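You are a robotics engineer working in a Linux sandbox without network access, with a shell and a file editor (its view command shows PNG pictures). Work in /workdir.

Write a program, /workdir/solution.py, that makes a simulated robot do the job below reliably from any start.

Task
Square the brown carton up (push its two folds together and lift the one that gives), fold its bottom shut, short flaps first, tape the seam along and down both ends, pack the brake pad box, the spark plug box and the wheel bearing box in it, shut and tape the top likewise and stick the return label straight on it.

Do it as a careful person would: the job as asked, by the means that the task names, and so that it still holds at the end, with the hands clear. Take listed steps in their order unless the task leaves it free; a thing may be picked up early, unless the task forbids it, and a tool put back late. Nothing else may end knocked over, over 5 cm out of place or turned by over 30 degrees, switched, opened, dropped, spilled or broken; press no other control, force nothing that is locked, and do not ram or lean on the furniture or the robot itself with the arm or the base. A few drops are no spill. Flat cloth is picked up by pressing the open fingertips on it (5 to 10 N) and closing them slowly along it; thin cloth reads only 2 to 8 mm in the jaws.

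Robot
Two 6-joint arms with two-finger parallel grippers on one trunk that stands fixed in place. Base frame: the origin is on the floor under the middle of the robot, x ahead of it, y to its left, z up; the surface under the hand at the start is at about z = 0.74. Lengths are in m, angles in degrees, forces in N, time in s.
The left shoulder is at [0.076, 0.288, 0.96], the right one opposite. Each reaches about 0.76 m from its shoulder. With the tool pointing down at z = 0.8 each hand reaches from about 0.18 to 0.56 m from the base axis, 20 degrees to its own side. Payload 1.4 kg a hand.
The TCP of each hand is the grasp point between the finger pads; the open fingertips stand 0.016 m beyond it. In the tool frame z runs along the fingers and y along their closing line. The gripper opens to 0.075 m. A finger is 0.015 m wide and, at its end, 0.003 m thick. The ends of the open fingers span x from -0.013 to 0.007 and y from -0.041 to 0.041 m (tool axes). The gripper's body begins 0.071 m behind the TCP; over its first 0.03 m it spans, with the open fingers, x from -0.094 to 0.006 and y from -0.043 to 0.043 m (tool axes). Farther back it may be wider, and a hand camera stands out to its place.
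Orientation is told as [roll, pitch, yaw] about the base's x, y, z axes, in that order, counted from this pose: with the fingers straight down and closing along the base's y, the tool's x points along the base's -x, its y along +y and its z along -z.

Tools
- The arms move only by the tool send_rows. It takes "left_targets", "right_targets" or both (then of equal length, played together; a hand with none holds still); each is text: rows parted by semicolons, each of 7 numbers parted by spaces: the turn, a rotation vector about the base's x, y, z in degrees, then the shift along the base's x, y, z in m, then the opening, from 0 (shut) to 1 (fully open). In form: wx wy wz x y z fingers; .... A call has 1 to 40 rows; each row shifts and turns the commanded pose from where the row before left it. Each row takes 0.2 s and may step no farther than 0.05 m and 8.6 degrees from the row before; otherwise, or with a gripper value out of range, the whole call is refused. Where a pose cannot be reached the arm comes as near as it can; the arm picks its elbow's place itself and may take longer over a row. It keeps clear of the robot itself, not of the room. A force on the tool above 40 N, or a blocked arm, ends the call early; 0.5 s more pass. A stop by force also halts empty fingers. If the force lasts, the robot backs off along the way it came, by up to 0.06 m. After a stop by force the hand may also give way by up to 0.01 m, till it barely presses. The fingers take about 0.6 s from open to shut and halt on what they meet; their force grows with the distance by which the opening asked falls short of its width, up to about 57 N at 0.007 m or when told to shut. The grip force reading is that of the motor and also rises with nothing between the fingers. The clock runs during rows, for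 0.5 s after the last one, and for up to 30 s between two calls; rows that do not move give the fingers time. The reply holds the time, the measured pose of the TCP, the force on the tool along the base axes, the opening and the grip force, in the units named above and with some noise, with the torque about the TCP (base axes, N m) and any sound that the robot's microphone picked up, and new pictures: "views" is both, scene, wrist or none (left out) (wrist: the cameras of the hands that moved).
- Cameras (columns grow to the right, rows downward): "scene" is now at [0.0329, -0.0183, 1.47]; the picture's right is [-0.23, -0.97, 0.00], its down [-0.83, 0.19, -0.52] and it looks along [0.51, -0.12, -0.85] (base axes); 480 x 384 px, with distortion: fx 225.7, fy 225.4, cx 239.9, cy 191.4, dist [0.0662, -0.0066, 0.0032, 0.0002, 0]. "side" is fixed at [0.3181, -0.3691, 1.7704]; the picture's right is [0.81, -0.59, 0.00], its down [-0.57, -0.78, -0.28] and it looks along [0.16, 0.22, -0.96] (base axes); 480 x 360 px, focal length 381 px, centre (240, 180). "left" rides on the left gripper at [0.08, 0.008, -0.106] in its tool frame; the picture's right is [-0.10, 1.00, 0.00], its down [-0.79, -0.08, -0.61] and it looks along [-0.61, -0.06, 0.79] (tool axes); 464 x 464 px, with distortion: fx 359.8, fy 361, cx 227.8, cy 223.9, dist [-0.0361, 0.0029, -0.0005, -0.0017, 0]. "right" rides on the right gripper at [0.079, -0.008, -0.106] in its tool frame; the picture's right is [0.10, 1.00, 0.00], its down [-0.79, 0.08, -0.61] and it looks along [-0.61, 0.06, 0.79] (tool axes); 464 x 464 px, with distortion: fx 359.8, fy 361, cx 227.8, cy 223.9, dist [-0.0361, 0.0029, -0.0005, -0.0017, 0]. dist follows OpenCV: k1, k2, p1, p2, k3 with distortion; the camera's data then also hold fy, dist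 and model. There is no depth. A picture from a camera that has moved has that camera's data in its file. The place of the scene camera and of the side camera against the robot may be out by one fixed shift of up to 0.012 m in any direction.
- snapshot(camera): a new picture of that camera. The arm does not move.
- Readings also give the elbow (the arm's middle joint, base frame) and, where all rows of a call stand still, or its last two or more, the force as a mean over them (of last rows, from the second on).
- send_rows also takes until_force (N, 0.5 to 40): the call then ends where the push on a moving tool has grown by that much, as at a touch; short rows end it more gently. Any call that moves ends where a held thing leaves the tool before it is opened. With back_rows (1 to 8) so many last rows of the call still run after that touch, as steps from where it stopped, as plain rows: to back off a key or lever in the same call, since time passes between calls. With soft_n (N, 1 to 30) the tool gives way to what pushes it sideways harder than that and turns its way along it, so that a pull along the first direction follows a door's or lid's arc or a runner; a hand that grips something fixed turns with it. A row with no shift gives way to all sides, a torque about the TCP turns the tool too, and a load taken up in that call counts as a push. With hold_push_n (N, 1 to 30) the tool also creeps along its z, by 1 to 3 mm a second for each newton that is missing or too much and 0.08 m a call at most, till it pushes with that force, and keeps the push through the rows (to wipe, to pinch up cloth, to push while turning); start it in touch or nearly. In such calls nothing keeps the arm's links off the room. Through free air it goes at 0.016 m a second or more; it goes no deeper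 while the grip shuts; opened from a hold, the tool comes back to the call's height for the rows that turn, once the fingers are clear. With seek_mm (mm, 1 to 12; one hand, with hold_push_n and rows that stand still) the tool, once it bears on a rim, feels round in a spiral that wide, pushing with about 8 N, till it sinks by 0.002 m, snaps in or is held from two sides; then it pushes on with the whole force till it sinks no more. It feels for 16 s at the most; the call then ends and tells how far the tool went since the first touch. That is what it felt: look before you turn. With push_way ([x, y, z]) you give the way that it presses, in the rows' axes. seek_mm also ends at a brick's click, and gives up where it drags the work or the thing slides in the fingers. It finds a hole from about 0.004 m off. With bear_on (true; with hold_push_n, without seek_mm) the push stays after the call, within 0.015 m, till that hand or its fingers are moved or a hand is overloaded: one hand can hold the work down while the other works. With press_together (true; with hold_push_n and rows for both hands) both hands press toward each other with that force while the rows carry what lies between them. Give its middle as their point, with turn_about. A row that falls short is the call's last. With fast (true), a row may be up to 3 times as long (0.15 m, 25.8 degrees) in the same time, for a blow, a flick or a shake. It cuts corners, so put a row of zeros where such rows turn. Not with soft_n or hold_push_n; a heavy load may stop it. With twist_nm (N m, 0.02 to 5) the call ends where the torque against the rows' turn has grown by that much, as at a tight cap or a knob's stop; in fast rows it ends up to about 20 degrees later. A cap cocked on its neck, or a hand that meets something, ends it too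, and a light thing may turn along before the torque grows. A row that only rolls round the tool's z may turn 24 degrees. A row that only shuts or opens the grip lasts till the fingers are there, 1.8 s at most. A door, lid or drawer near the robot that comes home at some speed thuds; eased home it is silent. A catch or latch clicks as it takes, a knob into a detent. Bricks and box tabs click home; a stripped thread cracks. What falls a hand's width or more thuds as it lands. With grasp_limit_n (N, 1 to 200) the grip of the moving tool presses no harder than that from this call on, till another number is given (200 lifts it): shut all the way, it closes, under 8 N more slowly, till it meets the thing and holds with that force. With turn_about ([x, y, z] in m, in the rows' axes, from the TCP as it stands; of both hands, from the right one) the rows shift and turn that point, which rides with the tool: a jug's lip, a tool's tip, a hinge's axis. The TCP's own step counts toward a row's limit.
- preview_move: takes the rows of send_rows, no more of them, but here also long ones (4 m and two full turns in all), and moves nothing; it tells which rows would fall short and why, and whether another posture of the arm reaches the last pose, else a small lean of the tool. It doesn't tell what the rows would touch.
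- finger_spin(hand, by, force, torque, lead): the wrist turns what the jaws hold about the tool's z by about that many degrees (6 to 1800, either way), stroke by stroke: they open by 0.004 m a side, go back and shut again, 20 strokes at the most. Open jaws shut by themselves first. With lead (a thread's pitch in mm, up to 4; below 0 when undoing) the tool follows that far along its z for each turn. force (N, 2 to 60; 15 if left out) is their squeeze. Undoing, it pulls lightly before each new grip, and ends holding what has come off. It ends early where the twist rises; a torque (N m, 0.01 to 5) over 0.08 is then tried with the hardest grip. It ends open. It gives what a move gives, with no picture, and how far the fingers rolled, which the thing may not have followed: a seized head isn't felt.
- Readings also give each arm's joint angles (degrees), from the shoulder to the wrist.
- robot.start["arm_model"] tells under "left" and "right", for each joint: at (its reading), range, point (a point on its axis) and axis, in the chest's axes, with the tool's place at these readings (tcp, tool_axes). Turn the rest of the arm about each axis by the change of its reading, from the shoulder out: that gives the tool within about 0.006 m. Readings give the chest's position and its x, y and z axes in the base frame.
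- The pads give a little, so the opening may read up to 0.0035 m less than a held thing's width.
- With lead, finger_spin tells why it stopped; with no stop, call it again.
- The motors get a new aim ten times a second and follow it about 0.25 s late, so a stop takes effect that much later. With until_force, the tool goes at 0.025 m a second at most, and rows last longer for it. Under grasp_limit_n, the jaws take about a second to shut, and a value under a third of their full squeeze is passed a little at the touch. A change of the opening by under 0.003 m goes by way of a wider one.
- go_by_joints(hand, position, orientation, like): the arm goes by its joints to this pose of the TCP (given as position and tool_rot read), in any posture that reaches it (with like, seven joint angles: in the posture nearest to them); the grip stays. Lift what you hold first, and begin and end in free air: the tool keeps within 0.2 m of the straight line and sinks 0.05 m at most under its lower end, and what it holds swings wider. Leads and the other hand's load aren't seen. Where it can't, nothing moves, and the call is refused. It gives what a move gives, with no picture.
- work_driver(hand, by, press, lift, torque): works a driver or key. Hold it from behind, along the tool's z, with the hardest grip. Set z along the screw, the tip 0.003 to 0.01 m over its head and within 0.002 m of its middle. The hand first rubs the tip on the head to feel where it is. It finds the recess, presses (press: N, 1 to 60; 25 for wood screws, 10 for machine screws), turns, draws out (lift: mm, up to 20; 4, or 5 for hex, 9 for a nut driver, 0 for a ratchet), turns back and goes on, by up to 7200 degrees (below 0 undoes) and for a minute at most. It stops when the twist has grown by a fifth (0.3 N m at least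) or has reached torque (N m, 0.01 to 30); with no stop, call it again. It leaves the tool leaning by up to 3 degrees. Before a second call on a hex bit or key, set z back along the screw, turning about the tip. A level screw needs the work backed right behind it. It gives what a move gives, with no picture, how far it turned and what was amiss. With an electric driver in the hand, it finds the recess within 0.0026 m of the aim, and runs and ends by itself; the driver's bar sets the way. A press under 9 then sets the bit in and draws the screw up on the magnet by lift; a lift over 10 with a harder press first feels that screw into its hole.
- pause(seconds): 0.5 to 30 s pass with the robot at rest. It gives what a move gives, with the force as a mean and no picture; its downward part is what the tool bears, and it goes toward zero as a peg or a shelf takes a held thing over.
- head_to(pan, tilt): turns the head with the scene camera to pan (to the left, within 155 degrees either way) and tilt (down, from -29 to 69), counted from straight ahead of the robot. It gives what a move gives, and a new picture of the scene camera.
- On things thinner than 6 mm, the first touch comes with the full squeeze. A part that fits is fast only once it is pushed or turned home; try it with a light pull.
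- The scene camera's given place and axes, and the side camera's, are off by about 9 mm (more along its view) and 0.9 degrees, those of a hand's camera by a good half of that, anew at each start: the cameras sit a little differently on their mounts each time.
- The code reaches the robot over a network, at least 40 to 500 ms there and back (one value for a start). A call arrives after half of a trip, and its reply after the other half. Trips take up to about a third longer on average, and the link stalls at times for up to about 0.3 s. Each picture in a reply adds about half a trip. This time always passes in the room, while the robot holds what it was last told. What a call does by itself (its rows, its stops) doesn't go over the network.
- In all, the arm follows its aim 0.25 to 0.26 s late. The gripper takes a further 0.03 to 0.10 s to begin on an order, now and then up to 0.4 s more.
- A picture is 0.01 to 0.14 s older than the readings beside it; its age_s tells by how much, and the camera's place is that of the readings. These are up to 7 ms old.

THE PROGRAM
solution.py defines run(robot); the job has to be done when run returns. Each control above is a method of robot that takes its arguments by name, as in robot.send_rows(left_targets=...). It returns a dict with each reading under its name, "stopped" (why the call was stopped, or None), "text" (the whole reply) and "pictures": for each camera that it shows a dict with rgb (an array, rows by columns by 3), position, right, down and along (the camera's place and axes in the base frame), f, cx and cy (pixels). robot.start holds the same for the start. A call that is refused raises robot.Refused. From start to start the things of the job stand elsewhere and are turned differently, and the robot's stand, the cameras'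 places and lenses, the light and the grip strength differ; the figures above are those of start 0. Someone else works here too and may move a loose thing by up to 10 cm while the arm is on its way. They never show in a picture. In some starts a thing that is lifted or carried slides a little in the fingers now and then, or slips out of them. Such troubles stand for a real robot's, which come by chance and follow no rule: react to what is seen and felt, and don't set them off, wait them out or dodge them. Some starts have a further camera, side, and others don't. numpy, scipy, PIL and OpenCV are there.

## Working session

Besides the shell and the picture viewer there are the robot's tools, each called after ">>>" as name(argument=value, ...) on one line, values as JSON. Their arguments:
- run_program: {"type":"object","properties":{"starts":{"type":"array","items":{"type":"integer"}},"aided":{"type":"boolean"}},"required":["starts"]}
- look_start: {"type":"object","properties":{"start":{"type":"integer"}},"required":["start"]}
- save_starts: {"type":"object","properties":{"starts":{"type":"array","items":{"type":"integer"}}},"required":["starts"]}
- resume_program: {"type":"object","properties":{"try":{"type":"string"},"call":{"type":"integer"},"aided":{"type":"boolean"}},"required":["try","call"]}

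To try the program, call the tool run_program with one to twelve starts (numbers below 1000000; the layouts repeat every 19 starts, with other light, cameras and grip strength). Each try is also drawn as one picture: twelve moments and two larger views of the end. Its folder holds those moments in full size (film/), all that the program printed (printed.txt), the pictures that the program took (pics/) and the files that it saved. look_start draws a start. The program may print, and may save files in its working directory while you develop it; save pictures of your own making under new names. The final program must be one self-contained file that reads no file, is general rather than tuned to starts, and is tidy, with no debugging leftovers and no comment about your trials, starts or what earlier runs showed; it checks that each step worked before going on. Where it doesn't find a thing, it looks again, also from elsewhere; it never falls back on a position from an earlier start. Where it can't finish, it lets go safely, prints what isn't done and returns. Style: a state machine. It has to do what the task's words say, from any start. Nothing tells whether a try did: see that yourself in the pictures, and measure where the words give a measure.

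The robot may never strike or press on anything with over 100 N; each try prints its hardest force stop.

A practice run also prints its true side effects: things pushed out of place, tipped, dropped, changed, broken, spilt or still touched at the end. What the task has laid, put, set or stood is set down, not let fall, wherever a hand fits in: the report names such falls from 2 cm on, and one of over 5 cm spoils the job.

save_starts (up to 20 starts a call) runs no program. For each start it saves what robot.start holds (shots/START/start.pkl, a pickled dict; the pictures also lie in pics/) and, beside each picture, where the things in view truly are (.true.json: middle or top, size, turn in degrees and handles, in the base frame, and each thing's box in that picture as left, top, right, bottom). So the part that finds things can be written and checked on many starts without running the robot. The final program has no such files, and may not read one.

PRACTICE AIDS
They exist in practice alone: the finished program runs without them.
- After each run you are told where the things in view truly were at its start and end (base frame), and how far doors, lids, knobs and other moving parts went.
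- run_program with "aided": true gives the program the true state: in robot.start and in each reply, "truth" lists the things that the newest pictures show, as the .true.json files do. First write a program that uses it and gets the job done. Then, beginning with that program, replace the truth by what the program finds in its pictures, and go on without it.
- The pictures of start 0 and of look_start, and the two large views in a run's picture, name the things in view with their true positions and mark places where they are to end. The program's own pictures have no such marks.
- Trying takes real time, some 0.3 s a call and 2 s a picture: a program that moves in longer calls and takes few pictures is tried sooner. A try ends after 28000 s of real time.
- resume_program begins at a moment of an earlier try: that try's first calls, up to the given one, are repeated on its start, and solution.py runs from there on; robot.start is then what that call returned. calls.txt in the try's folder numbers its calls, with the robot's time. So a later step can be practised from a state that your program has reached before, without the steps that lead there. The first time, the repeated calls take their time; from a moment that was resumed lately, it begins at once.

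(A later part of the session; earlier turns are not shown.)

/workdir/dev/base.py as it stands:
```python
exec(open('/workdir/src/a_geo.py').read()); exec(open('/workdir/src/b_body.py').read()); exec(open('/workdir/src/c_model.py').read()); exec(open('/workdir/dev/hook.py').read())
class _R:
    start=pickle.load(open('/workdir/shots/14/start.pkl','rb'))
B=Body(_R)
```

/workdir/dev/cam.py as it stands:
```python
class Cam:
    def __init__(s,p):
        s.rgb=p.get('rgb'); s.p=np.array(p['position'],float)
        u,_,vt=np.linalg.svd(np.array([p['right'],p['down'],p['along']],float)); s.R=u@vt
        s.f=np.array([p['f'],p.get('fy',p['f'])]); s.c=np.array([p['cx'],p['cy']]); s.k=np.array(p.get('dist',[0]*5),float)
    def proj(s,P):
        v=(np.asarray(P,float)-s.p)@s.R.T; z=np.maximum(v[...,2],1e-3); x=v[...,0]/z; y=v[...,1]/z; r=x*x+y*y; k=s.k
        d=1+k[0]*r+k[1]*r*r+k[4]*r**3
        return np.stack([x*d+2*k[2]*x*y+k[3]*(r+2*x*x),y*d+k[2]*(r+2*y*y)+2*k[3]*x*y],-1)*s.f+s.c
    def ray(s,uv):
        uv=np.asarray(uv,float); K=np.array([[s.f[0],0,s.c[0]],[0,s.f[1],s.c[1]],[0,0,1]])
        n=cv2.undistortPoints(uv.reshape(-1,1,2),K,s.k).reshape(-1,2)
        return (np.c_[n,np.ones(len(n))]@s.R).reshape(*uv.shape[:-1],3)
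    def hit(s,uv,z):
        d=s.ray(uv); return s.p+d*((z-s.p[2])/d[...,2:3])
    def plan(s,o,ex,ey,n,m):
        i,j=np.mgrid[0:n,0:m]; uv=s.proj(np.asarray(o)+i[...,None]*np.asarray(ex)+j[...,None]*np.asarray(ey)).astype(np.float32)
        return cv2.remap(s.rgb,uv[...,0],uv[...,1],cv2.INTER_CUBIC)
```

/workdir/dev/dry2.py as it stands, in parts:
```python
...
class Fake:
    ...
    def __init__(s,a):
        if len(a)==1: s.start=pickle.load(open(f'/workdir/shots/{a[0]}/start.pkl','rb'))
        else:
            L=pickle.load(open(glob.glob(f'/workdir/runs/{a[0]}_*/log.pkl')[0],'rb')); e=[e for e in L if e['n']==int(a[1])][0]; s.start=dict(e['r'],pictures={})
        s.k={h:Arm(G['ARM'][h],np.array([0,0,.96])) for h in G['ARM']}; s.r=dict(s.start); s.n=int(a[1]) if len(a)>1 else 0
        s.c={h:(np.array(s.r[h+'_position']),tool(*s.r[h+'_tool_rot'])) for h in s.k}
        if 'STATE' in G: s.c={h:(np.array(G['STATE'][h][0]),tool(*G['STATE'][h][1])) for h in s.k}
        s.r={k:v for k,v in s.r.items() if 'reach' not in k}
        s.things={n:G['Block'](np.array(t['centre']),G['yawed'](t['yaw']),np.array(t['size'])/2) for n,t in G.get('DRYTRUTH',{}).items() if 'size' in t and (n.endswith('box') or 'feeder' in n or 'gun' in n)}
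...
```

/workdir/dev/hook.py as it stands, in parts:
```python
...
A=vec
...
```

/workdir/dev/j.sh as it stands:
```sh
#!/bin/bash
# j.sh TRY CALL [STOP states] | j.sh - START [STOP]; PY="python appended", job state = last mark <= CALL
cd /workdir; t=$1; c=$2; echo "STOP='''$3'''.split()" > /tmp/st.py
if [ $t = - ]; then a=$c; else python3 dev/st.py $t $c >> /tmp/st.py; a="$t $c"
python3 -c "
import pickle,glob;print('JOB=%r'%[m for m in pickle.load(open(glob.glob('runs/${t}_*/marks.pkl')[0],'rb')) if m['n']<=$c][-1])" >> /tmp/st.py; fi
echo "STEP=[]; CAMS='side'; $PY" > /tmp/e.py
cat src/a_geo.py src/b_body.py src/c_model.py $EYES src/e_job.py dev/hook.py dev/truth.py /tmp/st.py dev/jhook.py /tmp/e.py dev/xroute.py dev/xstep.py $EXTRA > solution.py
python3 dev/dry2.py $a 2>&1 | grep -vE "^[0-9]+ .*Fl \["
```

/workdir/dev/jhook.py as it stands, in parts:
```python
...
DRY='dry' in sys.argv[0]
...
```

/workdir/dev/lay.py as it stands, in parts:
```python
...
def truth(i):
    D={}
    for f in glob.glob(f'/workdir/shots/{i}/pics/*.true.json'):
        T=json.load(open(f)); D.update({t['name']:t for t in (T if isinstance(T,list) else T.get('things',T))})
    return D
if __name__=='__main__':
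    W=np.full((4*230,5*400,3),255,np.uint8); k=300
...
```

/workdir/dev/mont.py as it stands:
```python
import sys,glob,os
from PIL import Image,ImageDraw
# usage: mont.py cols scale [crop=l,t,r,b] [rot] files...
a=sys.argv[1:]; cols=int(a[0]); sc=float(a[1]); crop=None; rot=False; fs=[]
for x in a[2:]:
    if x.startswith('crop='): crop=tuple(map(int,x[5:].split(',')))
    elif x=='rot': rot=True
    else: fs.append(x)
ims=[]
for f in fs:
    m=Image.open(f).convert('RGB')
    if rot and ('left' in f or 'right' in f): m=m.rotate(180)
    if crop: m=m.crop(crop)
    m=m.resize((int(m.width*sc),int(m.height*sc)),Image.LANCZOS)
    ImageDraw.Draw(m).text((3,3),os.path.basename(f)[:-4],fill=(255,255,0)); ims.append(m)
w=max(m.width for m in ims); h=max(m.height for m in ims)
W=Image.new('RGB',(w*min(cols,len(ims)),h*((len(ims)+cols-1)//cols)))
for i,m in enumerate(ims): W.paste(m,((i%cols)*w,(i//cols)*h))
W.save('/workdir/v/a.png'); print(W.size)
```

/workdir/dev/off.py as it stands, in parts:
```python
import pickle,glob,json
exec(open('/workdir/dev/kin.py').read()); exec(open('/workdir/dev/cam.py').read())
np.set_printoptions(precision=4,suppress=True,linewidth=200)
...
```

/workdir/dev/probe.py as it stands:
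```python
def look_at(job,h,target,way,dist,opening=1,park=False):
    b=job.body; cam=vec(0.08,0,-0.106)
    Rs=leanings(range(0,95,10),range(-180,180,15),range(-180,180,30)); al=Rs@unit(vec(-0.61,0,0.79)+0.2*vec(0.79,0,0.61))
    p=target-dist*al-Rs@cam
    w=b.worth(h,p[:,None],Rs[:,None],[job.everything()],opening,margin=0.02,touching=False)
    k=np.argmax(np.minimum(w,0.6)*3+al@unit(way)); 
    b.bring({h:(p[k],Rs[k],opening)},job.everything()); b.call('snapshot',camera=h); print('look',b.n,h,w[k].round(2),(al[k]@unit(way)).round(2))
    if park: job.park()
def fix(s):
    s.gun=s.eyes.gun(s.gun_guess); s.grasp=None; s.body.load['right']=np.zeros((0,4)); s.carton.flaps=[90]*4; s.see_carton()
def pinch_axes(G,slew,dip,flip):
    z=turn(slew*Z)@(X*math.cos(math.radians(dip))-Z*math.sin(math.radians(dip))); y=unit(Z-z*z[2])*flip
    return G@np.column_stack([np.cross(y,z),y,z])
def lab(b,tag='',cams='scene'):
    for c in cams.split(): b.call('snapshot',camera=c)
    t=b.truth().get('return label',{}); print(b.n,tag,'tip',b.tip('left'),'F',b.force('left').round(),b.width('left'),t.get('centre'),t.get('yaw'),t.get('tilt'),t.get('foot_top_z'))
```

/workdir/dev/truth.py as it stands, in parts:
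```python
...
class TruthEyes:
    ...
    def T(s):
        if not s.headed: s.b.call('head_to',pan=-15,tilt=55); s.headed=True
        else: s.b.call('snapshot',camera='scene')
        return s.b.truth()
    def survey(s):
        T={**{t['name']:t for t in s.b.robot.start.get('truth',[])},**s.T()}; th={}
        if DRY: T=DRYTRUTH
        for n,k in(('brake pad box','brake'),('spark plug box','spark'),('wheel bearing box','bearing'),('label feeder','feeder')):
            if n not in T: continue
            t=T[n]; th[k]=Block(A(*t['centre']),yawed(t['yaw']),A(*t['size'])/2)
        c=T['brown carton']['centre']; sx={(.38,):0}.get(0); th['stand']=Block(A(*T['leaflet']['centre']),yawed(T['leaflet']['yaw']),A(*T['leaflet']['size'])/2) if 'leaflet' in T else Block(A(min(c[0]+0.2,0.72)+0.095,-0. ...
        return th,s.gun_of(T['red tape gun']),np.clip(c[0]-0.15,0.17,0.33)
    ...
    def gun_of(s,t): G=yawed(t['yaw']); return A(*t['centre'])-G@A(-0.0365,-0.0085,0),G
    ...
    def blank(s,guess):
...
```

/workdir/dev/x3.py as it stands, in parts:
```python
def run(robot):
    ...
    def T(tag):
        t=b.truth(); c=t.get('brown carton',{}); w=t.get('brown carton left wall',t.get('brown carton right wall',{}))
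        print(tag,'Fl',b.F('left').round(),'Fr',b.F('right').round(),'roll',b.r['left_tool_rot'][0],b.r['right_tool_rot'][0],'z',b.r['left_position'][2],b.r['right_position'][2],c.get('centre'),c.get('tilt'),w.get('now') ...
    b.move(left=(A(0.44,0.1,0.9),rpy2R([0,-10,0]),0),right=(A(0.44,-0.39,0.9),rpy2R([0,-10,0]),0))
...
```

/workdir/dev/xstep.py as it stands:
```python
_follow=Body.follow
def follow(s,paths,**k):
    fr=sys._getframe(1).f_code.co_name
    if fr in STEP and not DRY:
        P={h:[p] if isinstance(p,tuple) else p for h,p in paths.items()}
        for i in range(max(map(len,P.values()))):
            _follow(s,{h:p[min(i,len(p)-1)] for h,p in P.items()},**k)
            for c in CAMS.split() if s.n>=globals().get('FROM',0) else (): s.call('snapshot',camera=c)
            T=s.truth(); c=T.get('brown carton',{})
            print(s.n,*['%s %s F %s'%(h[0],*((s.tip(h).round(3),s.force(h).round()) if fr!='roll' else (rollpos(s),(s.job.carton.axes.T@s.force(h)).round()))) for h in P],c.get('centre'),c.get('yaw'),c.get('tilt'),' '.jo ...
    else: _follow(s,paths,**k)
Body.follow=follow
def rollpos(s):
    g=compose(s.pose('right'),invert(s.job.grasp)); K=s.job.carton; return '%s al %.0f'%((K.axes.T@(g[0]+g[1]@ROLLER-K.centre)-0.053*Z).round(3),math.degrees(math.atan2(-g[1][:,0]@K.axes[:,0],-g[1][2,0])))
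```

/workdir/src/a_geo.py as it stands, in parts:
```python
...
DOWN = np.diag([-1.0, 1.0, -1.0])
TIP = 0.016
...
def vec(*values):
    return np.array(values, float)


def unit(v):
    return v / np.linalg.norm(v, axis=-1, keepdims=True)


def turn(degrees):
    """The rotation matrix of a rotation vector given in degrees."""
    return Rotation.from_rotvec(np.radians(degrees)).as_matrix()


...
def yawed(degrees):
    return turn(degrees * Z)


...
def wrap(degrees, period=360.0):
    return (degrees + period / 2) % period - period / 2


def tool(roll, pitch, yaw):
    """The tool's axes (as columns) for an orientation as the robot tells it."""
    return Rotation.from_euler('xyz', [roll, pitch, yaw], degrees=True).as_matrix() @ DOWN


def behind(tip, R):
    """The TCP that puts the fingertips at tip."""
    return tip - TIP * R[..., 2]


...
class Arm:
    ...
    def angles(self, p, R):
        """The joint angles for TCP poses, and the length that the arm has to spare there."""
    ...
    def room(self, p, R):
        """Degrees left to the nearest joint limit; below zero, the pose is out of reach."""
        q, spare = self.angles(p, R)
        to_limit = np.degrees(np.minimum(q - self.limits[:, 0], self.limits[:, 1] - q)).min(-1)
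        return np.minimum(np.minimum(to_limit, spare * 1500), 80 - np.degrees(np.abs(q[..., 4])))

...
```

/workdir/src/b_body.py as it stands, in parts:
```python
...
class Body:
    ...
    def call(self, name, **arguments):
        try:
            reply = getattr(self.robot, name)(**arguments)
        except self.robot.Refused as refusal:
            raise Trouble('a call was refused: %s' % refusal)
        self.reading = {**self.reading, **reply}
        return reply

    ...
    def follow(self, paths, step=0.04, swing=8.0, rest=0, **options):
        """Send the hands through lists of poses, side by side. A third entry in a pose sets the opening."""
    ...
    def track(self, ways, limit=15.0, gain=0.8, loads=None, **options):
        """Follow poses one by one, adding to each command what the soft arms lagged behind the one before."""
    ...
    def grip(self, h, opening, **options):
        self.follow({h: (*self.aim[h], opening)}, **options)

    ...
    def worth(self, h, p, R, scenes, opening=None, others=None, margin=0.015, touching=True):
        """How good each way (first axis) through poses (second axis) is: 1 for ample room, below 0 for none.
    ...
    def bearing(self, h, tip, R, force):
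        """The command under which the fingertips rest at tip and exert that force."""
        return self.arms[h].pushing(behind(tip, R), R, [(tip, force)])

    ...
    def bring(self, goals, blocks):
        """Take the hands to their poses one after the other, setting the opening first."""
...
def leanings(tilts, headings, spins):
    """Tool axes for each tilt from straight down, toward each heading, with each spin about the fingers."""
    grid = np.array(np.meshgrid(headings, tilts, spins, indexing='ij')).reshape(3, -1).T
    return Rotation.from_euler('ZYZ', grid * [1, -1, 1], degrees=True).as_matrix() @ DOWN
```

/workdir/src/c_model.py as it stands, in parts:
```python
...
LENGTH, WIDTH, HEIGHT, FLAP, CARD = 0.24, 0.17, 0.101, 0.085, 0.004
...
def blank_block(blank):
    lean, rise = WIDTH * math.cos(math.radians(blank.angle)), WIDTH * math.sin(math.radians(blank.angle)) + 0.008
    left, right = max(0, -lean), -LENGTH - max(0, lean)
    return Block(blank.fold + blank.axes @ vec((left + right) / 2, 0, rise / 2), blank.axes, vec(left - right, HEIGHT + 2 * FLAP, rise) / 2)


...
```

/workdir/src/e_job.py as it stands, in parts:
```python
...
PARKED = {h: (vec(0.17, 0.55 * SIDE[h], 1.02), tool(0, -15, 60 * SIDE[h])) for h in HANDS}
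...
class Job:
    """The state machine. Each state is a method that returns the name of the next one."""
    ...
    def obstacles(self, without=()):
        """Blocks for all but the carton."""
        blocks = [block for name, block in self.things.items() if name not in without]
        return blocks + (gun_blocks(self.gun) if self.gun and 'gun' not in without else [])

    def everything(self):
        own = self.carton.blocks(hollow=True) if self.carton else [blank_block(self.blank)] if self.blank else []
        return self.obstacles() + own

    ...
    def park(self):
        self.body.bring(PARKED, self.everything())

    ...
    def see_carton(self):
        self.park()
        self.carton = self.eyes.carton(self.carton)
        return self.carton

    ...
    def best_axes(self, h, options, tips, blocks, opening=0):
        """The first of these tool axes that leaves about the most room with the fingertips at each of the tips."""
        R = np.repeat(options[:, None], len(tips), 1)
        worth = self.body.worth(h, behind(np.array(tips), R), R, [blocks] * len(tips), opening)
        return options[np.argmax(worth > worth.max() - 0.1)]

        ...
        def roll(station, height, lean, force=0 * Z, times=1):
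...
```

View /workdir/v/a.png

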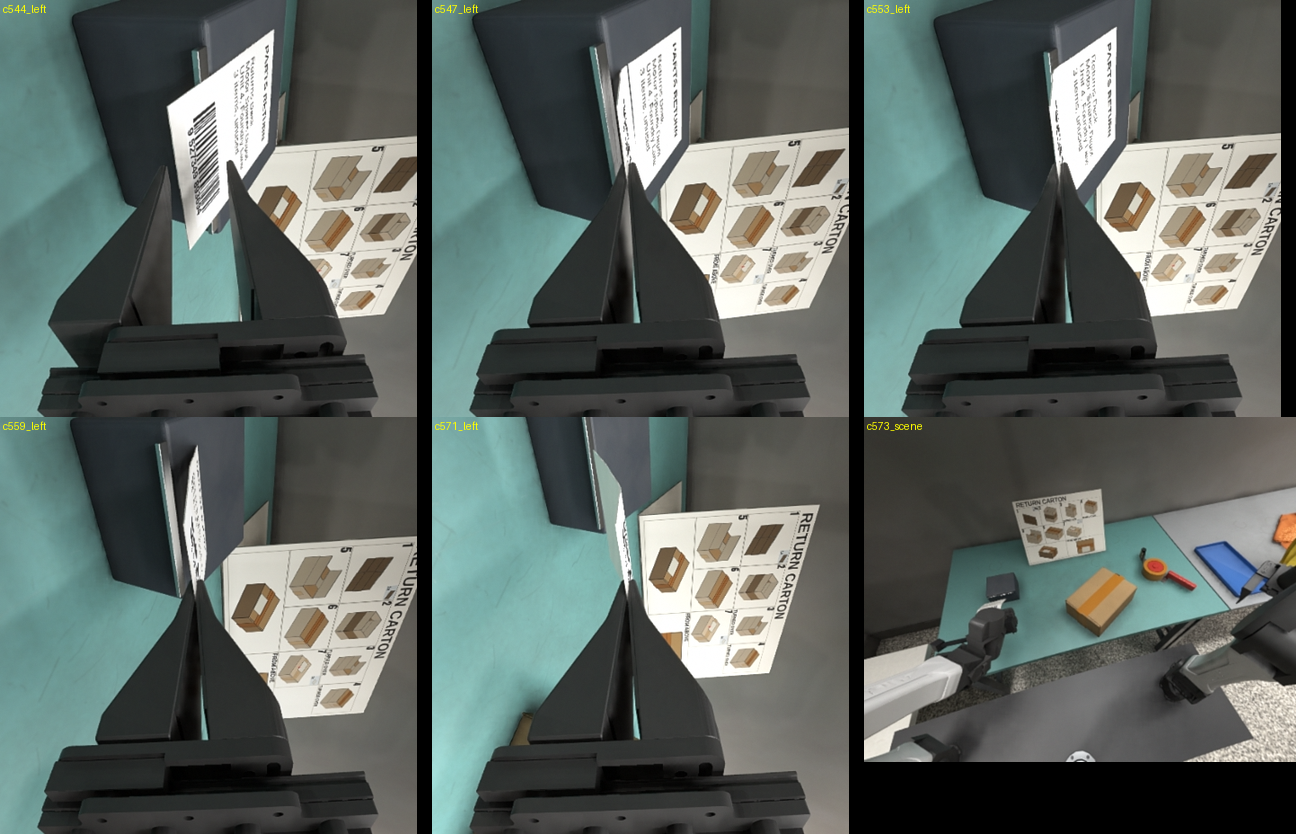

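```bash
cd /workdir; cat > /tmp/x1.py <<'E'
def probe(s):
    b=s.body; s.gun=s.eyes.gun_of(dict(centre=[0.517,-0.553,0.769],yaw=31)); s.grasp=None; b.load['right']=np.zeros((0,4)); K=s.carton; K.flaps=[90]*4
    top=HEIGHT/2+0.002; lat=-0.04; off=A(0.004,-0.002,-0.006)
    R=pinch_axes(K.axes@yawed(180),0,30,1); R=R if R[:,0]@K.axes[:,1]<0 else pinch_axes(K.axes@yawed(180),0,30,-1)
    at=lambda st,z:{'left':(behind(K.at(st,lat,top+z)+off,R),R)}
    print(R[:,0],b.arms['left'].room(*at(0.012,0.1)['left']),b.arms['left'].room(*at(0.04,0.0)['left']))
    b.load['left']=np.array([[0,0,0.05,0.04],[0,0,0.1,0.04]])
    Rr=s.best_axes('right',leanings((30,40,20),123+A(0,-20,-40,20),(0,90,-90)),[K.at(-0.04,lat,top+0.005),K.at(0.05,lat,top+0.005)],s.obstacles(),0.5)
    print(Rr)
    press=lambda st,z,f=0:{'right':(*b.bearing('right',K.at(st,lat,top+z),Rr,-f*Z),0.5)}
    b.bring({**at(0.012,0.12),**press(-0.11,0.08)},s.everything()); b.load['left']=np.zeros((0,4))
    def L(tag):
        lab(b,tag,'right'); t=b.truth().get('return label')
        if t: print('      rel',K.axes.T@(A(*t['centre'])-K.centre),wrap(t['yaw']+90-123,180))
    lag=b.track([at(0.012,0.1),at(0.012,0.085)]); L('hover')
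    for st,z in((0.012,0.07),(0.015,0.06),(0.024,0.045),(0.031,0.03),(0.036,0.015),(0.038,0.006)):
        lag=b.track([at(st,z)],loads=lag,step=0.01); L('down')
    b.follow(press(-0.04,0.03),step=0.02); b.follow(press(-0.04,0,8),step=0.01,rest=2); L('press')
    b.follow(press(-0.02,0,8),step=0.01,rest=1); L('press')
    b.grip('left',0.15,rest=1); L('open')
    for st,z in((0.05,0.008),(0.065,0.01),(0.08,0.015),(0.11,0.03),(0.15,0.06)):
        lag=b.track([at(st,z)],loads=lag,step=0.01); L('back')
    b.bring({'left':PARKED['left']},s.everything())
    for st in(0,0.025,0.05): b.follow(press(st,0,8),step=0.01); L('wipe')
    b.follow(press(0.05,0.05)); b.follow(press(-0.03,0.1)); L('end'); s.see_carton()
    return 'end'
Job.probe=probe
E
EXTRA="dev/probe.py /tmp/x1.py" PY="JOB['state']='probe'" dev/j.sh 073 573 "end" | grep -v "tip \[\|rel"
```

```text
## 573 probe
[0.8387 0.5446 0.    ] 26.26542462945558 26.155395234446992
[[ 0.1948 -0.9744 -0.1125]
 [-0.8438 -0.225   0.4872]
 [-0.5     0.     -0.866 ]]
## 619 end
```

>>> resume_program(try="073_start14", call=573, aided=true)

```text
start 14: the program ran to its end; ended at 1076 s after 46 calls; force stops 0; side effects: none; picture: runs/074_start14/film.png
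truly, at the start (base frame, m): brown carton middle [0.46, -0.06, 0.742], turned -90.0 degrees; brake pad box middle [0.321, 0.267, 0.757], turned -93.0 degrees; brown carton inside top [0.415, -0.06, 0.828], turned -90.0 degrees; spark plug box middle [0.365, 0.119, 0.753], turned -65.0 degrees; wheel bearing box middle [0.545, 0.323, 0.752], turned 61.0 degrees; return label middle [0.585, 0.19, 0.815], turned -90.0 degrees; brown carton front bottom flap middle [0.366, -0.06, 0.742], turned to 0.0 degrees (shut 90.0, open 0.0); brown carton left bottom flap middle [0.37, -0.025, 0.749], turned to 0.0 degrees (shut 90.0, open 0.0); brown carton back bottom flap middle [0.366, -0.23, 0.752], turned to 0.0 degrees (shut 90.0, open 0.0); brown carton left wall middle [0.46, -0.025, 0.749], turned to 2.0 degrees (shut 90.0, open 0.0); brown carton back wall middle [0.46, -0.23, 0.752], turned to 178.0 degrees (shut 90.0, open 0.0); brown carton left top flap middle [0.55, -0.025, 0.749], turned to 0.0 degrees (shut 90.0, open 0.0); brown carton front top flap middle [0.554, -0.06, 0.742], turned to 0.0 degrees (shut 90.0, open 0.0); label feeder middle [0.611, 0.19, 0.777], turned -90.0 degrees; brown carton back top flap middle [0.554, -0.23, 0.752], turned to 0.0 degrees (shut 90.0, open 0.0)
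truly, at the end (base frame, m): brown carton middle [0.478, -0.122, 0.792], turned -56.0 degrees; return label middle [0.44, -0.153, 0.846], turned -144.0 degrees; brown carton back wall middle [0.338, -0.226, 0.792], turned to 92.3 degrees (shut 90.0, open 0.0); yellow filter element middle [0.02, 0.875, 0.769], turned 0.0 degrees; brown carton back top flap middle [0.374, -0.201, 0.843], turned to 89.9 degrees (shut 90.0, open 0.0); red tape gun middle [0.517, -0.553, 0.769], turned 31.0 degrees; brown carton right top flap middle [0.451, -0.24, 0.839], turned to 90.0 degrees (shut 90.0, open 0.0)
truly, parts that move: brown carton front bottom flap turns from 90 (shut) to 0 (open) degrees: 0 at the start, 0 to 0 on the way, 0 at the end; brown carton left bottom flap turns from 90 (shut) to 0 (open) degrees: 0 at the start, 0 to 0 on the way, 0 at the end; brown carton back bottom flap turns from 90 (shut) to 0 (open) degrees: 0 at the start, 0 to 0 on the way, 0 at the end; brown carton left wall turns from 90 (shut) to 0 (open) degrees: 2 at the start, 2 to 87.7 on the way, 87.7 at the end; brown carton back wall turns from 90 (shut) to 0 (open) degrees: 178 at the start, 92.3 to 178 on the way, 92.3 at the end; brown carton left top flap turns from 90 (shut) to 0 (open) degrees: 0 at the start, 0 to 92.3 on the way, 92.3 at the end; brown carton front top flap turns from 90 (shut) to 0 (open) degrees: 0 at the start, 0 to 90.3 on the way, 90.3 at the end; brown carton back top flap turns from 90 (shut) to 0 (open) degrees: 0 at the start, 0 to 90.1 on the way, 89.9 at the end
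389  0.0885] 2.0
584 down tip [ 0.4532 -0.1762  0.8817] F [-1.  0.  1.] 0.0003 [0.468, -0.204, 0.87] -146.0 28 [0.844, 0.896]
      rel [-0.0108 -0.0377  0.0775] 1.0
586 down tip [ 0.4501 -0.1703  0.8688] F [-0. -0.  2.] 0.0003 [0.466, -0.201, 0.865] -146.0 21 [0.844, 0.885]
      rel [-0.0072 -0.0377  0.0725] 1.0
588 down tip [ 0.4483 -0.1664  0.8539] F [ 0. -0.  1.] 0.0003 [0.464, -0.198, 0.857] -146.0 8 [0.844, 0.869]
      rel [-0.0036 -0.0376  0.0645] 1.0
590 down tip [ 0.4482 -0.1658  0.8501] F [ 1. -1.  1.] 0.0003 [0.464, -0.198, 0.855] -146.0 3 [0.844, 0.866]
      rel [-0.0036 -0.0376  0.0625] 1.0
593 press tip [ 0.4478 -0.1654  0.8467] F [ 1. -2.  0.] 0.0003 [0.463, -0.197, 0.853] -145.0 0 [0.844, 0.862]
      rel [-0.0022 -0.0373  0.0605] 2.0
595 press tip [ 0.4478 -0.1654  0.8466] F [ 1. -2.  1.] 0.0003 [0.463, -0.197, 0.853] -145.0 0 [0.844, 0.862]
      rel [-0.0022 -0.0373  0.0605] 2.0
597 open tip [ 0.4471 -0.1655  0.8458] F [ 0. -1.  0.] 0.0114 [0.463, -0.196, 0.85] -145.0 0 [0.844, 0.856]
      rel [-0.0013 -0.0379  0.0575] 2.0
599 back tip [ 0.4441 -0.1592  0.8435] F [ 1. -2.  1.] 0.011 [0.462, -0.196, 0.848] -145.0 0 [0.844, 0.851]
      rel [-0.0008 -0.037   0.0555] 2.0
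601 back tip [ 0.4315 -0.1423  0.8432] F [ 1. -4. -0.] 0.0113 [0.462, -0.195, 0.847] -145.0 0 [0.844, 0.85]
      rel [ 0.     -0.0376  0.0545] 2.0
603 back tip [ 0.4208 -0.1252  0.8434] F [ 1. -3. -1.] 0.0114 [0.462, -0.195, 0.847] -145.0 0 [0.844, 0.849]
      rel [ 0.     -0.0376  0.0545] 2.0
605 back tip [ 0.4045 -0.0983  0.8622] F [ 1. -2. -1.] 0.0114 [0.462, -0.195, 0.847] -145.0 0 [0.844, 0.849]
      rel [ 0.     -0.0376  0.0545] 2.0
607 back tip [ 0.3878 -0.0738  0.905 ] F [ 1. -2. -2.] 0.0114 [0.462, -0.195, 0.847] -145.0 0 [0.844, 0.849]
      rel [ 0.     -0.0376  0.0545] 2.0
610 wipe tip [0.1728 0.5523 0.9958] F [ 1. -1. -0.] 0.0114 [0.462, -0.195, 0.846] -145.0 0 [0.844, 0.848]
      rel [ 0.     -0.0376  0.0535] 2.0
612 wipe tip [0.1728 0.5524 0.996 ] F [ 1.  0. -2.] 0.0114 [0.451, -0.173, 0.846] -145.0 0 [0.844, 0.848]
      rel [ 0.0245 -0.0403  0.0535] 2.0
614 wipe tip [0.1728 0.5526 0.9962] F [ 0.  0. -1.] 0.0114 [0.44, -0.153, 0.846] -144.0 0 [0.844, 0.848]
      rel [ 0.0472 -0.042   0.0535] 3.0
617 end tip [0.1728 0.5528 0.9964] F [-0. -0. -2.] 0.0114 [0.44, -0.153, 0.846] -144.0 0 [0.844, 0.848]
      rel [ 0.0472 -0.042   0.0535] 3.0
   carton [ 0.408 -0.174  0.792] h 124.00000000000001 tilt 90 [90. 90. 90. 90.] shear None other [] []
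## 619 end
```

```bash
cd /workdir; head -12 runs/074_start14/printed.txt; python3 dev/mont.py 3 0.9 runs/074_start14/c{578,582,590,595,603,617}_right.png
```

```text
## 573 probe
[0.8387 0.5446 0.    ] 26.26542462945558 26.155395234446992
[[ 0.1948 -0.9744 -0.1125]
 [-0.8438 -0.225   0.4872]
 [-0.5     0.     -0.866 ]]
578 hover tip [ 0.4627 -0.1834  0.9239] F [ 0. -0.  0.] 0.0003 [0.473, -0.204, 0.899] -145.0 48 [0.86, 0.938]
      rel [-0.0135 -0.0419  0.1065] 2.0
580 down tip [ 0.4616 -0.1861  0.9119] F [1. 0. 1.] 0.0003 [0.474, -0.21, 0.893] -145.0 40 [0.858, 0.927]
      rel [-0.0191 -0.0395  0.1005] 2.0
582 down tip [ 0.4598 -0.185   0.9015] F [ 0. -0.  1.] 0.0003 [0.472, -0.208, 0.881] -145.0 40 [0.847, 0.916]
      rel [-0.0163 -0.0389  0.0885] 2.0
584 down tip [ 0.4532 -0.1762  0.8817] F [-1.  0.  1.] 0.0003 [0.468, -0.204, 0.87] -146.0 28 [0.844, 0.896]
(1251, 834)
```

View /workdir/v/a.png

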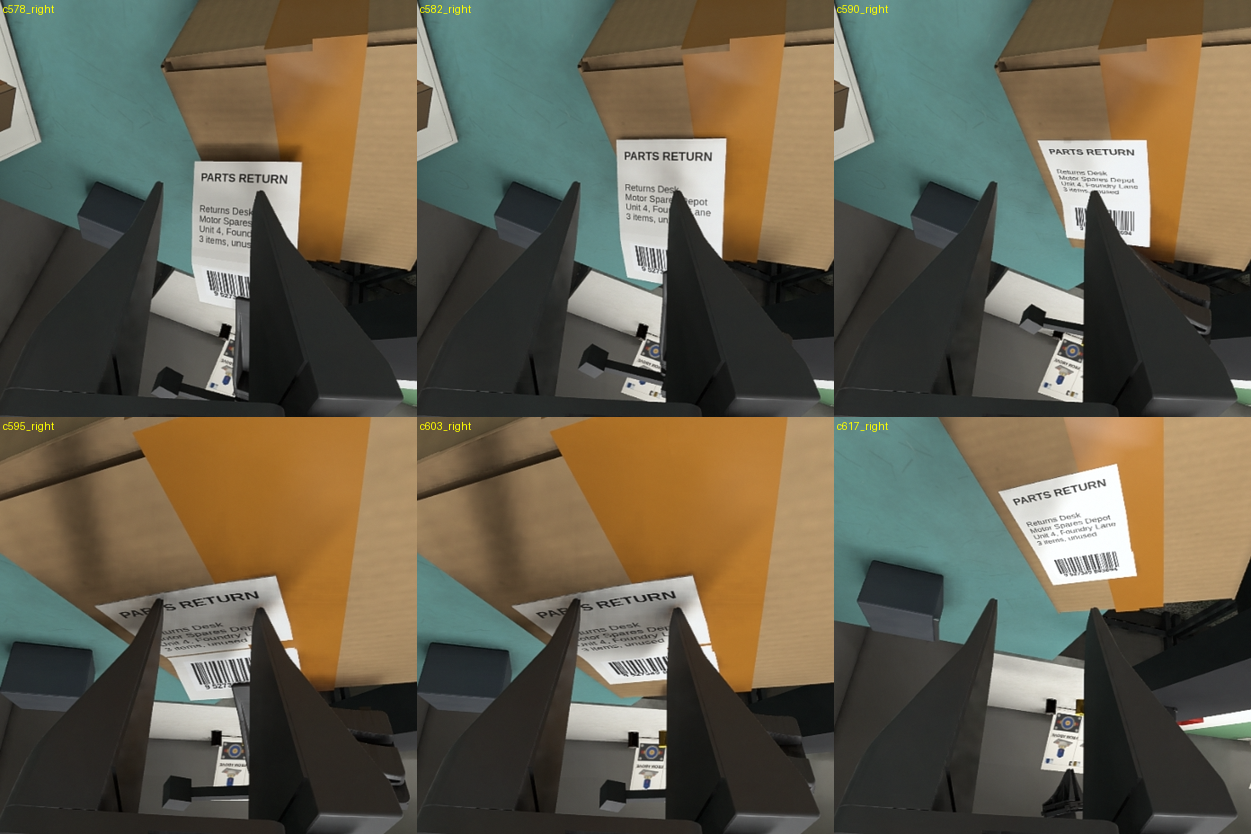

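```bash
cd /workdir
cat > /tmp/x1.py <<'E'
def probe(s):
    b=s.body; T0={t['name']:t for t in b.robot.start.get('truth',[])}
    s.park(); s.things,s.gun,edge=s.eyes.survey(); s.blank=s.eyes.blank(None)
    T=DRYTRUTH if DRY else {**T0,**b.truth()}; c=A(*T['return label']['centre']); rng=np.random.default_rng(1); cam=vec(0.08,0,-0.106)
    for h,target,count in(('left',c,26),('right',blank_block(s.blank).centre,10),('left',blank_block(s.blank).centre,8)):
        n=3000; Rs=Rotation.from_euler('ZYZ',np.c_[rng.uniform(-130,130,n),-rng.uniform(0,75,n),rng.uniform(-180,180,n)],degrees=True).as_matrix()@DOWN
        al=Rs@unit(vec(-0.61,0,0.79)+0.28*vec(0.79,0,0.61)); p=target-rng.uniform(*((0.2,0.32) if count>20 else (0.3,0.42)),(n,1))*al-Rs@cam
        w=b.worth(h,p[:,None],Rs[:,None],[s.everything()],1,margin=0.03,touching=False); ok=np.nonzero((w>0.7)&(al[:,2]<-0.6))[0]
        q=b.arms[h].angles(p[ok],Rs[ok])[0]; ch=[0]
        while len(ch)<count: ch.append(np.argmax(np.min(np.linalg.norm((q[:,None]-q[ch])*[2,2,2,1.5,1,0.6],axis=-1),1)))
        order=[ch.pop(0)]
        while ch: order.append(ch.pop(np.argmin(np.linalg.norm(q[ch]-q[order[-1]],axis=1))))
        for k in order:
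            try: b.bring({h:(p[ok[k]],Rs[ok[k]],1 if k%4 else 0)},s.everything())
            except NoWay: continue
            b.call('snapshot',camera=h)
        print(h,len(ok),np.degrees(q[order].std(0)).round()); s.park()
    return 'end'
Job.survey=probe
E
for i in 3 8 13; do EXTRA="dev/probe.py /tmp/x1.py" dev/j.sh - $i "end"; done
```

```text
## 0 survey
left 239 [19. 17. 31. 32. 38. 87.]
right 646 [35. 29. 32. 26. 37. 78.]
left 83 [16. 13. 24. 21. 31. 90.]
## 95 end
## 0 survey
left 283 [19. 18. 31. 30. 38. 84.]
right 607 [39. 29. 33. 28. 45. 81.]
left 198 [22. 19. 35. 32. 38. 81.]
## 95 end
## 0 survey
left 160 [17. 15. 28. 29. 37. 85.]
right 643 [35. 30. 32. 32. 38. 74.]
left 120 [15. 15. 30. 26. 29. 93.]
## 95 end
```

>>> run_program(starts=[3,8,13], aided=true)

```text
start 3: the program ran to its end; ended at 128 s after 95 calls; force stops 0; side effects: none; picture: runs/075_start3/film.png
truly, at the start (base frame, m): brown carton middle [0.46, -0.21, 0.742], turned -90.0 degrees; brake pad box middle [0.412, 0.026, 0.757], turned -8.0 degrees; brown carton inside top [0.415, -0.21, 0.828], turned -90.0 degrees; spark plug box middle [0.346, 0.133, 0.753], turned 139.0 degrees; wheel bearing box middle [0.501, 0.193, 0.752], turned 81.0 degrees; return label middle [0.585, 0.04, 0.815], turned -90.0 degrees; brown carton front bottom flap middle [0.366, -0.21, 0.742], turned to 0.0 degrees (shut 90.0, open 0.0); brown carton left bottom flap middle [0.37, -0.175, 0.749], turned to 0.0 degrees (shut 90.0, open 0.0); brown carton back bottom flap middle [0.366, -0.38, 0.752], turned to 0.0 degrees (shut 90.0, open 0.0); brown carton left wall middle [0.46, -0.175, 0.749], turned to 2.0 degrees (shut 90.0, open 0.0); brown carton back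 wall middle [0.46, -0.38, 0.752], turned to 178.0 degrees (shut 90.0, open 0.0); brown carton front top flap middle [0.554, -0.21, 0.742], turned to 0.0 degrees (shut 90.0, open 0.0); brown carton left top flap middle [0.55, -0.175, 0.749], turned to 0.0 degrees (shut 90.0, open 0.0); brown carton back top flap middle [0.554, -0.38, 0.752], turned to 0.0 degrees (shut 90.0, open 0.0); red tape gun middle [0.484, -0.631, 0.769], turned 10.0 degrees; label feeder middle [0.611, 0.04, 0.777], turned -90.0 degrees
truly, at the end (base frame, m): brown carton middle [0.46, -0.21, 0.742], turned -90.0 degrees; brake pad box middle [0.412, 0.026, 0.757], turned -8.0 degrees; brown carton inside top [0.415, -0.21, 0.828], turned -90.0 degrees; spark plug box middle [0.346, 0.133, 0.753], turned 139.0 degrees; wheel bearing box middle [0.501, 0.193, 0.752], turned 81.0 degrees; return label middle [0.585, 0.04, 0.815], turned -90.0 degrees; brown carton back bottom flap middle [0.366, -0.38, 0.752], turned to 0.0 degrees (shut 90.0, open 0.0); red tape gun middle [0.484, -0.631, 0.769], turned 10.0 degrees; brown carton back wall middle [0.46, -0.38, 0.752], turned to 178.0 degrees (shut 90.0, open 0.0)
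truly, parts that move: brown carton front bottom flap turns from 90 (shut) to 0 (open) degrees: 0 at the start, 0 to 0 on the way, 0 at the end; brown carton left bottom flap turns from 90 (shut) to 0 (open) degrees: 0 at the start, 0 to 0 on the way, 0 at the end; brown carton back bottom flap turns from 90 (shut) to 0 (open) degrees: 0 at the start, 0 to 0 on the way, 0 at the end; brown carton left wall turns from 90 (shut) to 0 (open) degrees: 2 at the start, 2 to 2 on the way, 2 at the end; brown carton back wall turns from 90 (shut) to 0 (open) degrees: 178 at the start, 178 to 178 on the way, 178 at the end; brown carton front top flap turns from 90 (shut) to 0 (open) degrees: 0 at the start, 0 to 0 on the way, 0 at the end; brown carton left top flap turns from 90 (shut) to 0 (open) degrees: 0 at the start, 0 to 0 on the way, 0 at the end; brown carton back top flap turns from 90 (shut) to 0 (open) degrees: 0 at the start, 0 to 0 on the way, 0 at the end
## 0 survey
left 239 [19. 17. 31. 32. 38. 87.]
right 646 [35. 29. 32. 26. 37. 78.]
left 83 [16. 13. 24. 21. 31. 90.]
## 95 end

start 8: the program crashed; ended at 8 s after 3 calls; force stops 0; side effects: none; picture: runs/075_start8/film.png
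truly, at the start (base frame, m): brown carton middle [0.458, -0.1, 0.742], turned -86.0 degrees; brake pad box middle [0.36, 0.302, 0.757], turned 61.0 degrees; brown carton inside top [0.414, -0.104, 0.828], turned -86.0 degrees; spark plug box middle [0.486, 0.095, 0.753], turned 81.0 degrees; wheel bearing box middle [0.501, 0.352, 0.752], turned -76.0 degrees; return label middle [0.609, 0.167, 0.815], turned -84.0 degrees; brown carton left bottom flap middle [0.366, -0.072, 0.749], turned to 0.0 degrees (shut 90.0, open 0.0); brown carton front bottom flap middle [0.365, -0.107, 0.742], turned to 0.0 degrees (shut 90.0, open 0.0); brown carton left wall middle [0.456, -0.065, 0.749], turned to 2.0 degrees (shut 90.0, open 0.0); brown carton back bottom flap middle [0.377, -0.277, 0.752], turned to 0.0 degrees (shut 90.0, open 0.0); brown carton back wall middle [0.471, -0.27, 0.752], turned to 178.0 degrees (shut 90.0, open 0.0); brown carton left top flap middle [0.545, -0.059, 0.749], turned to 0.0 degrees (shut 90.0, open 0.0); brown carton front top flap middle [0.552, -0.093, 0.742], turned to 0.0 degrees (shut 90.0, open 0.0); label feeder middle [0.635, 0.17, 0.777], turned -84.0 degrees; brown carton back top flap middle [0.564, -0.263, 0.752], turned to 0.0 degrees (shut 90.0, open 0.0)
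truly, at the end (base frame, m): brown carton middle [0.458, -0.1, 0.742], turned -86.0 degrees; brake pad box middle [0.36, 0.302, 0.757], turned 61.0 degrees; brown carton inside top [0.414, -0.104, 0.828], turned -86.0 degrees; spark plug box middle [0.486, 0.095, 0.753], turned 81.0 degrees; wheel bearing box middle [0.501, 0.352, 0.752], turned -76.0 degrees; return label middle [0.609, 0.167, 0.815], turned -84.0 degrees
truly, parts that move: brown carton left bottom flap turns from 90 (shut) to 0 (open) degrees: 0 at the start, 0 to 0 on the way, 0 at the end; brown carton front bottom flap turns from 90 (shut) to 0 (open) degrees: 0 at the start, 0 to 0 on the way, 0 at the end; brown carton left wall turns from 90 (shut) to 0 (open) degrees: 2 at the start, 2 to 2 on the way, 2 at the end; brown carton back bottom flap turns from 90 (shut) to 0 (open) degrees: 0 at the start, 0 to 0 on the way, 0 at the end; brown carton back wall turns from 90 (shut) to 0 (open) degrees: 178 at the start, 178 to 178 on the way, 178 at the end; brown carton left top flap turns from 90 (shut) to 0 (open) degrees: 0 at the start, 0 to 0 on the way, 0 at the end; brown carton front top flap turns from 90 (shut) to 0 (open) degrees: 0 at the start, 0 to 0 on the way, 0 at the end; brown carton back top flap turns from 90 (shut) to 0 (open) degrees: 0 at the start, 0 to 0 on the way, 0 at the end
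## 0 survey
Traceback (most recent call last):
  File "solution.py", line 1272, in run
    state=getattr(job,state)()
  File "solution.py", line 1317, in probe
    s.park(); s.things,s.gun,edge=s.eyes.survey(); s.blank=s.eyes.blank(None)
                                  ~~~~~~~~~~~~~^^
  File "solution.py", line 1202, in survey
    return th,s.gun_of(T['red tape gun']),np.clip(c[0]-0.15,0.17,0.33)
                       ~^^^^^^^^^^^^^^^^
KeyError: 'red tape gun'

start 13: the program ran to its end; ended at 131 s after 95 calls; force stops 0; side effects: none; picture: runs/075_start13/film.png
truly, at the start (base frame, m): brown carton middle [0.474, -0.173, 0.742], turned -99.0 degrees; brake pad box middle [0.399, 0.035, 0.757], turned -98.0 degrees; brown carton inside top [0.429, -0.166, 0.828], turned -99.0 degrees; spark plug box middle [0.55, 0.027, 0.753], turned 85.0 degrees; wheel bearing box middle [0.519, 0.185, 0.752], turned 89.0 degrees; return label middle [0.656, 0.124, 0.815], turned -106.0 degrees; brown carton front bottom flap middle [0.381, -0.159, 0.742], turned to 0.0 degrees (shut 90.0, open 0.0); brown carton left bottom flap middle [0.39, -0.125, 0.749], turned to 0.0 degrees (shut 90.0, open 0.0); brown carton back bottom flap middle [0.355, -0.327, 0.752], turned to 0.0 degrees (shut 90.0, open 0.0); brown carton left wall middle [0.479, -0.138, 0.749], turned to 2.0 degrees (shut 90.0, open 0.0); brown carton back wall middle [0.448, -0.341, 0.752], turned to 178.0 degrees (shut 90.0, open 0.0); brown carton left top flap middle [0.568, -0.152, 0.749], turned to 0.0 degrees (shut 90.0, open 0.0); brown carton front top flap middle [0.566, -0.187, 0.742], turned to 0.0 degrees (shut 90.0, open 0.0); brown carton back top flap middle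 [0.54, -0.355, 0.752], turned to 0.0 degrees (shut 90.0, open 0.0); yellow filter element middle [0.07, 0.775, 0.769], turned 0.0 degrees
truly, at the end (base frame, m): brown carton middle [0.474, -0.173, 0.742], turned -99.0 degrees; brake pad box middle [0.399, 0.035, 0.757], turned -98.0 degrees; brown carton inside top [0.429, -0.166, 0.828], turned -99.0 degrees; spark plug box middle [0.55, 0.027, 0.753], turned 85.0 degrees; wheel bearing box middle [0.519, 0.185, 0.752], turned 89.0 degrees; return label middle [0.656, 0.124, 0.815], turned -106.0 degrees; brown carton right bottom flap middle [0.354, -0.362, 0.745], turned to -0.0 degrees (shut 90.0, open 0.0); brown carton back bottom flap middle [0.355, -0.327, 0.752], turned to 0.0 degrees (shut 90.0, open 0.0); red tape gun middle [0.507, -0.579, 0.769], turned 11.0 degrees; brown carton back wall middle [0.448, -0.341, 0.752], turned to 178.0 degrees (shut 90.0, open 0.0)
truly, parts that move: brown carton front bottom flap turns from 90 (shut) to 0 (open) degrees: 0 at the start, 0 to 0 on the way, 0 at the end; brown carton left bottom flap turns from 90 (shut) to 0 (open) degrees: 0 at the start, 0 to 0 on the way, 0 at the end; brown carton back bottom flap turns from 90 (shut) to 0 (open) degrees: 0 at the start, 0 to 0 on the way, 0 at the end; brown carton left wall turns from 90 (shut) to 0 (open) degrees: 2 at the start, 2 to 2 on the way, 2 at the end; brown carton back wall turns from 90 (shut) to 0 (open) degrees: 178 at the start, 178 to 178 on the way, 178 at the end; brown carton left top flap turns from 90 (shut) to 0 (open) degrees: 0 at the start, 0 to 0 on the way, 0 at the end; brown carton front top flap turns from 90 (shut) to 0 (open) degrees: 0 at the start, 0 to 0 on the way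, 0 at the end; brown carton back top flap turns from 90 (shut) to 0 (open) degrees: 0 at the start, 0 to 0 on the way, 0 at the end
## 0 survey
left 160 [17. 15. 28. 29. 37. 85.]
right 643 [35. 30. 32. 32. 38. 74.]
left 120 [15. 15. 30. 26. 29. 93.]
## 95 end
```

```bash
cd /workdir; cat > dev/cal1.py <<'E'
import sys
exec(open('/workdir/dev/base.py').read()); exec(open('/workdir/dev/cam.py').read())
def edges(c,g,P,reach,n=20):
    a,b=P,np.roll(P,-1,0); s=np.linspace(0.08,0.92,n)[:,None,None]; Q=(a+s*(b-a)).reshape(-1,3); D=np.tile(unit(b-a),(n,1))
    uv=c.proj(Q); t=unit(c.proj(Q+1e-3*D)-uv); nn=np.c_[-t[:,1],t[:,0]]; nn*=np.sign((nn*(uv-c.proj(P.mean(0)))).sum(1))[:,None]
    o=np.arange(-reach-2,reach+2.01,0.5); q=(uv[:,None]+o[:,None]*nn[:,None]).astype(np.float32)
    pr=cv2.remap(g,q[...,0],q[...,1],cv2.INTER_LINEAR,borderValue=float('nan')); dv=np.nan_to_num(pr[:,:-4]-pr[:,4:],nan=-99); 
    out=np.nan_to_num(np.maximum.accumulate(pr[:,::-1],1)[:,::-1][:,4:],nan=255)
    j=np.clip((dv-0.5*np.maximum(out-140,0)).argmax(1),2,dv.shape[1]-3); w=np.maximum(dv[np.arange(len(j))[:,None],j[:,None]+np.arange(-2,3)],0.01)**2
    off=o[j+2]+0.5*(w@np.arange(-2,3))/w.sum(1); ok=dv[np.arange(len(j)),j]>25
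    return Q[ok],(uv+off[:,None]*nn)[ok],nn[ok]
def moved(c,x):
    d=Cam.__new__(Cam); d.__dict__.update(c.__dict__); d.p=c.p+x[:3]; d.R=c.R@turn(x[3:]).T; return d
def load(d):
    L=pickle.load(open(d+'/log.pkl','rb')); t=[t for e in L for t in e['r'].get('truth') or [] if t['name']=='return label'][0]
    P=vec(*t['centre'])+np.array([(1,1,0),(1,-1,0),(-1,-1,0),(-1,1,0)])*(0.038,0.057,0)@yawed(t['yaw']).T; obs=[]; ims=[]
    for k,e in enumerate(L):
        if 'left' not in e['pics'] or e['n']>56: continue
        c=Cam(dict(e['pics']['left'],rgb=cv2.imread(d+'/c%03d_left.png'%e['n'])[:,:,::-1].copy())); g=c.rgb.min(2).astype(np.float32)
        uv=c.proj(P); m=cv2.morphologyEx((g>0.7*np.percentile(g,99.5)).astype(np.uint8),cv2.MORPH_CLOSE,np.ones((5,5))); n,lab,st,ce=cv2.connectedComponentsWithStats(m)
        i=min((i for i in range(1,n) if st[i,4]>1500),key=lambda i:np.linalg.norm(ce[i]-uv.mean(0))); sh=(ce[i]-uv.mean(0))/c.f
        x=np.r_[0,0,0,np.degrees(c.R.T@vec(sh[1],-sh[0],0))]
        for reach in(14,8,4,3):
            Q,px,nn=edges(moved(c,x),g,P,reach); f=lambda y:np.r_[((moved(c,y).proj(Q)-px)*nn).sum(1),y[:3]*30]; x=least_squares(f,x,loss='cauchy',f_scale=reach/6,x_scale=[.01]*3+[1]*3).x
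        r=f(x)[:-3]; ok=np.abs(r)<0.7
        if ok.sum()>50: obs.append(dict(c=c,Q=Q[ok],px=px[ok],nn=nn[ok],x=x,r=e['r'],prev=L[k-2]['r'],aim=e['state']['left']))
        im=c.rgb.copy(); [cv2.circle(im,tuple(u.round().astype(int)),2,(255,0,0),-1) for u in px[ok]]; ims.append(cv2.resize(im,None,fx=.4,fy=.4))
    return obs,ims,P
if __name__=='__main__':
    for d in sys.argv[1:]:
        obs,ims,P=load('runs/'+d); pickle.dump((obs,P),open('/tmp/%s.pkl'%d,'wb')); print(d,len(obs))
        for o in obs[::3]:
            r=o['r']; tip=vec(*r['left_position'])+TIP*tool(*r['left_tool_rot'])[:,2]; c=o['c']; x=o['x']; print(np.round(r['left_joint angles']),(1000*(c.p+x[:3]+turn(x[3:])@(tip-c.p)-tip)).round(),x[3:].round(1))
E
python3 dev/cal1.py 075_start3 075_start13
```

```text
075_start3 25
[ 29.  27.   0.  75.  53.  93. -36.] [  9.  -2. -10.] [ 2.6  1.1 -2.3]
[ 3. 52.  0. 56. 60. 48. 22.] [  5.  -1. -17.] [ 1.9  0.2 -1.3]
[19. 32.  0. 80. 41. 79. 99.] [  3.   3. -17.] [ 2.8 -0.  -2. ]
[ 0. 69.  0. 58. 45. 29. 87.] [ -2.  -8. -17.] [ 1.7  0.6 -0.5]
[ -1.  37.   0. 124. -28.  38. 106.] [  6.  -8. -23.] [2.6 0.9 0.1]
[ 40.  14.   0. 113.  11. 111. -61.] [13. -1. -8.] [ 3.7  1.1 -1.3]
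[  19.   30.    0.  103.    8.   64. -109.] [ 7. -9. -9.] [ 3.2 -0.7 -1.2]
[ 43.  57.   0.  37.  73. 116. -90.] [  6.  -3. -12.] [ 3.6  1.2 -2.4]
[ 58.  66.   0.  58.  55. 160. -95.] [16.  1. -8.] [ 4.1  1.1 -0.5]
075_start13 26
[ 16.  37.   0.  60.  58.  88. -48.] [-2. -4. -2.] [ 1.1  0.6 -3.4]
[ 39.  73.   0.  35.  53. 143. -63.] [ 1. -1. -6.] [ 2.3  3.6 -2.2]
[  39.   41.    0.   99.    3.  138. -108.] [ 0. -1. -4.] [ 3.3  1.8 -1.4]
[ 23.  17.   0. 113.   6. 100. -76.] [ 0. -3. -2.] [ 2.8  0.4 -3. ]
[-8. 57.  0. 42. 67. 43. 15.] [ 1. -3.  1.] [ 0.2 -2.7 -2.8]
[-6. 50.  0. 66. 41. 46. 44.] [ 1. -1. -1.] [ 0.7 -2.  -2.4]
[-15.  50.   0.  80.  26.  25.  98.] [1. 0. 2.] [ 0.2 -3.4 -0.9]
[  2.  44.   0.  55.  57.  65. 105.] [-1. -2. -1.] [ 0.5 -2.1 -3.2]
[ 18.  36.   0.  95.  11. 104. 100.] [-4. -2. -4.] [ 2.2  1.4 -3.3]
```

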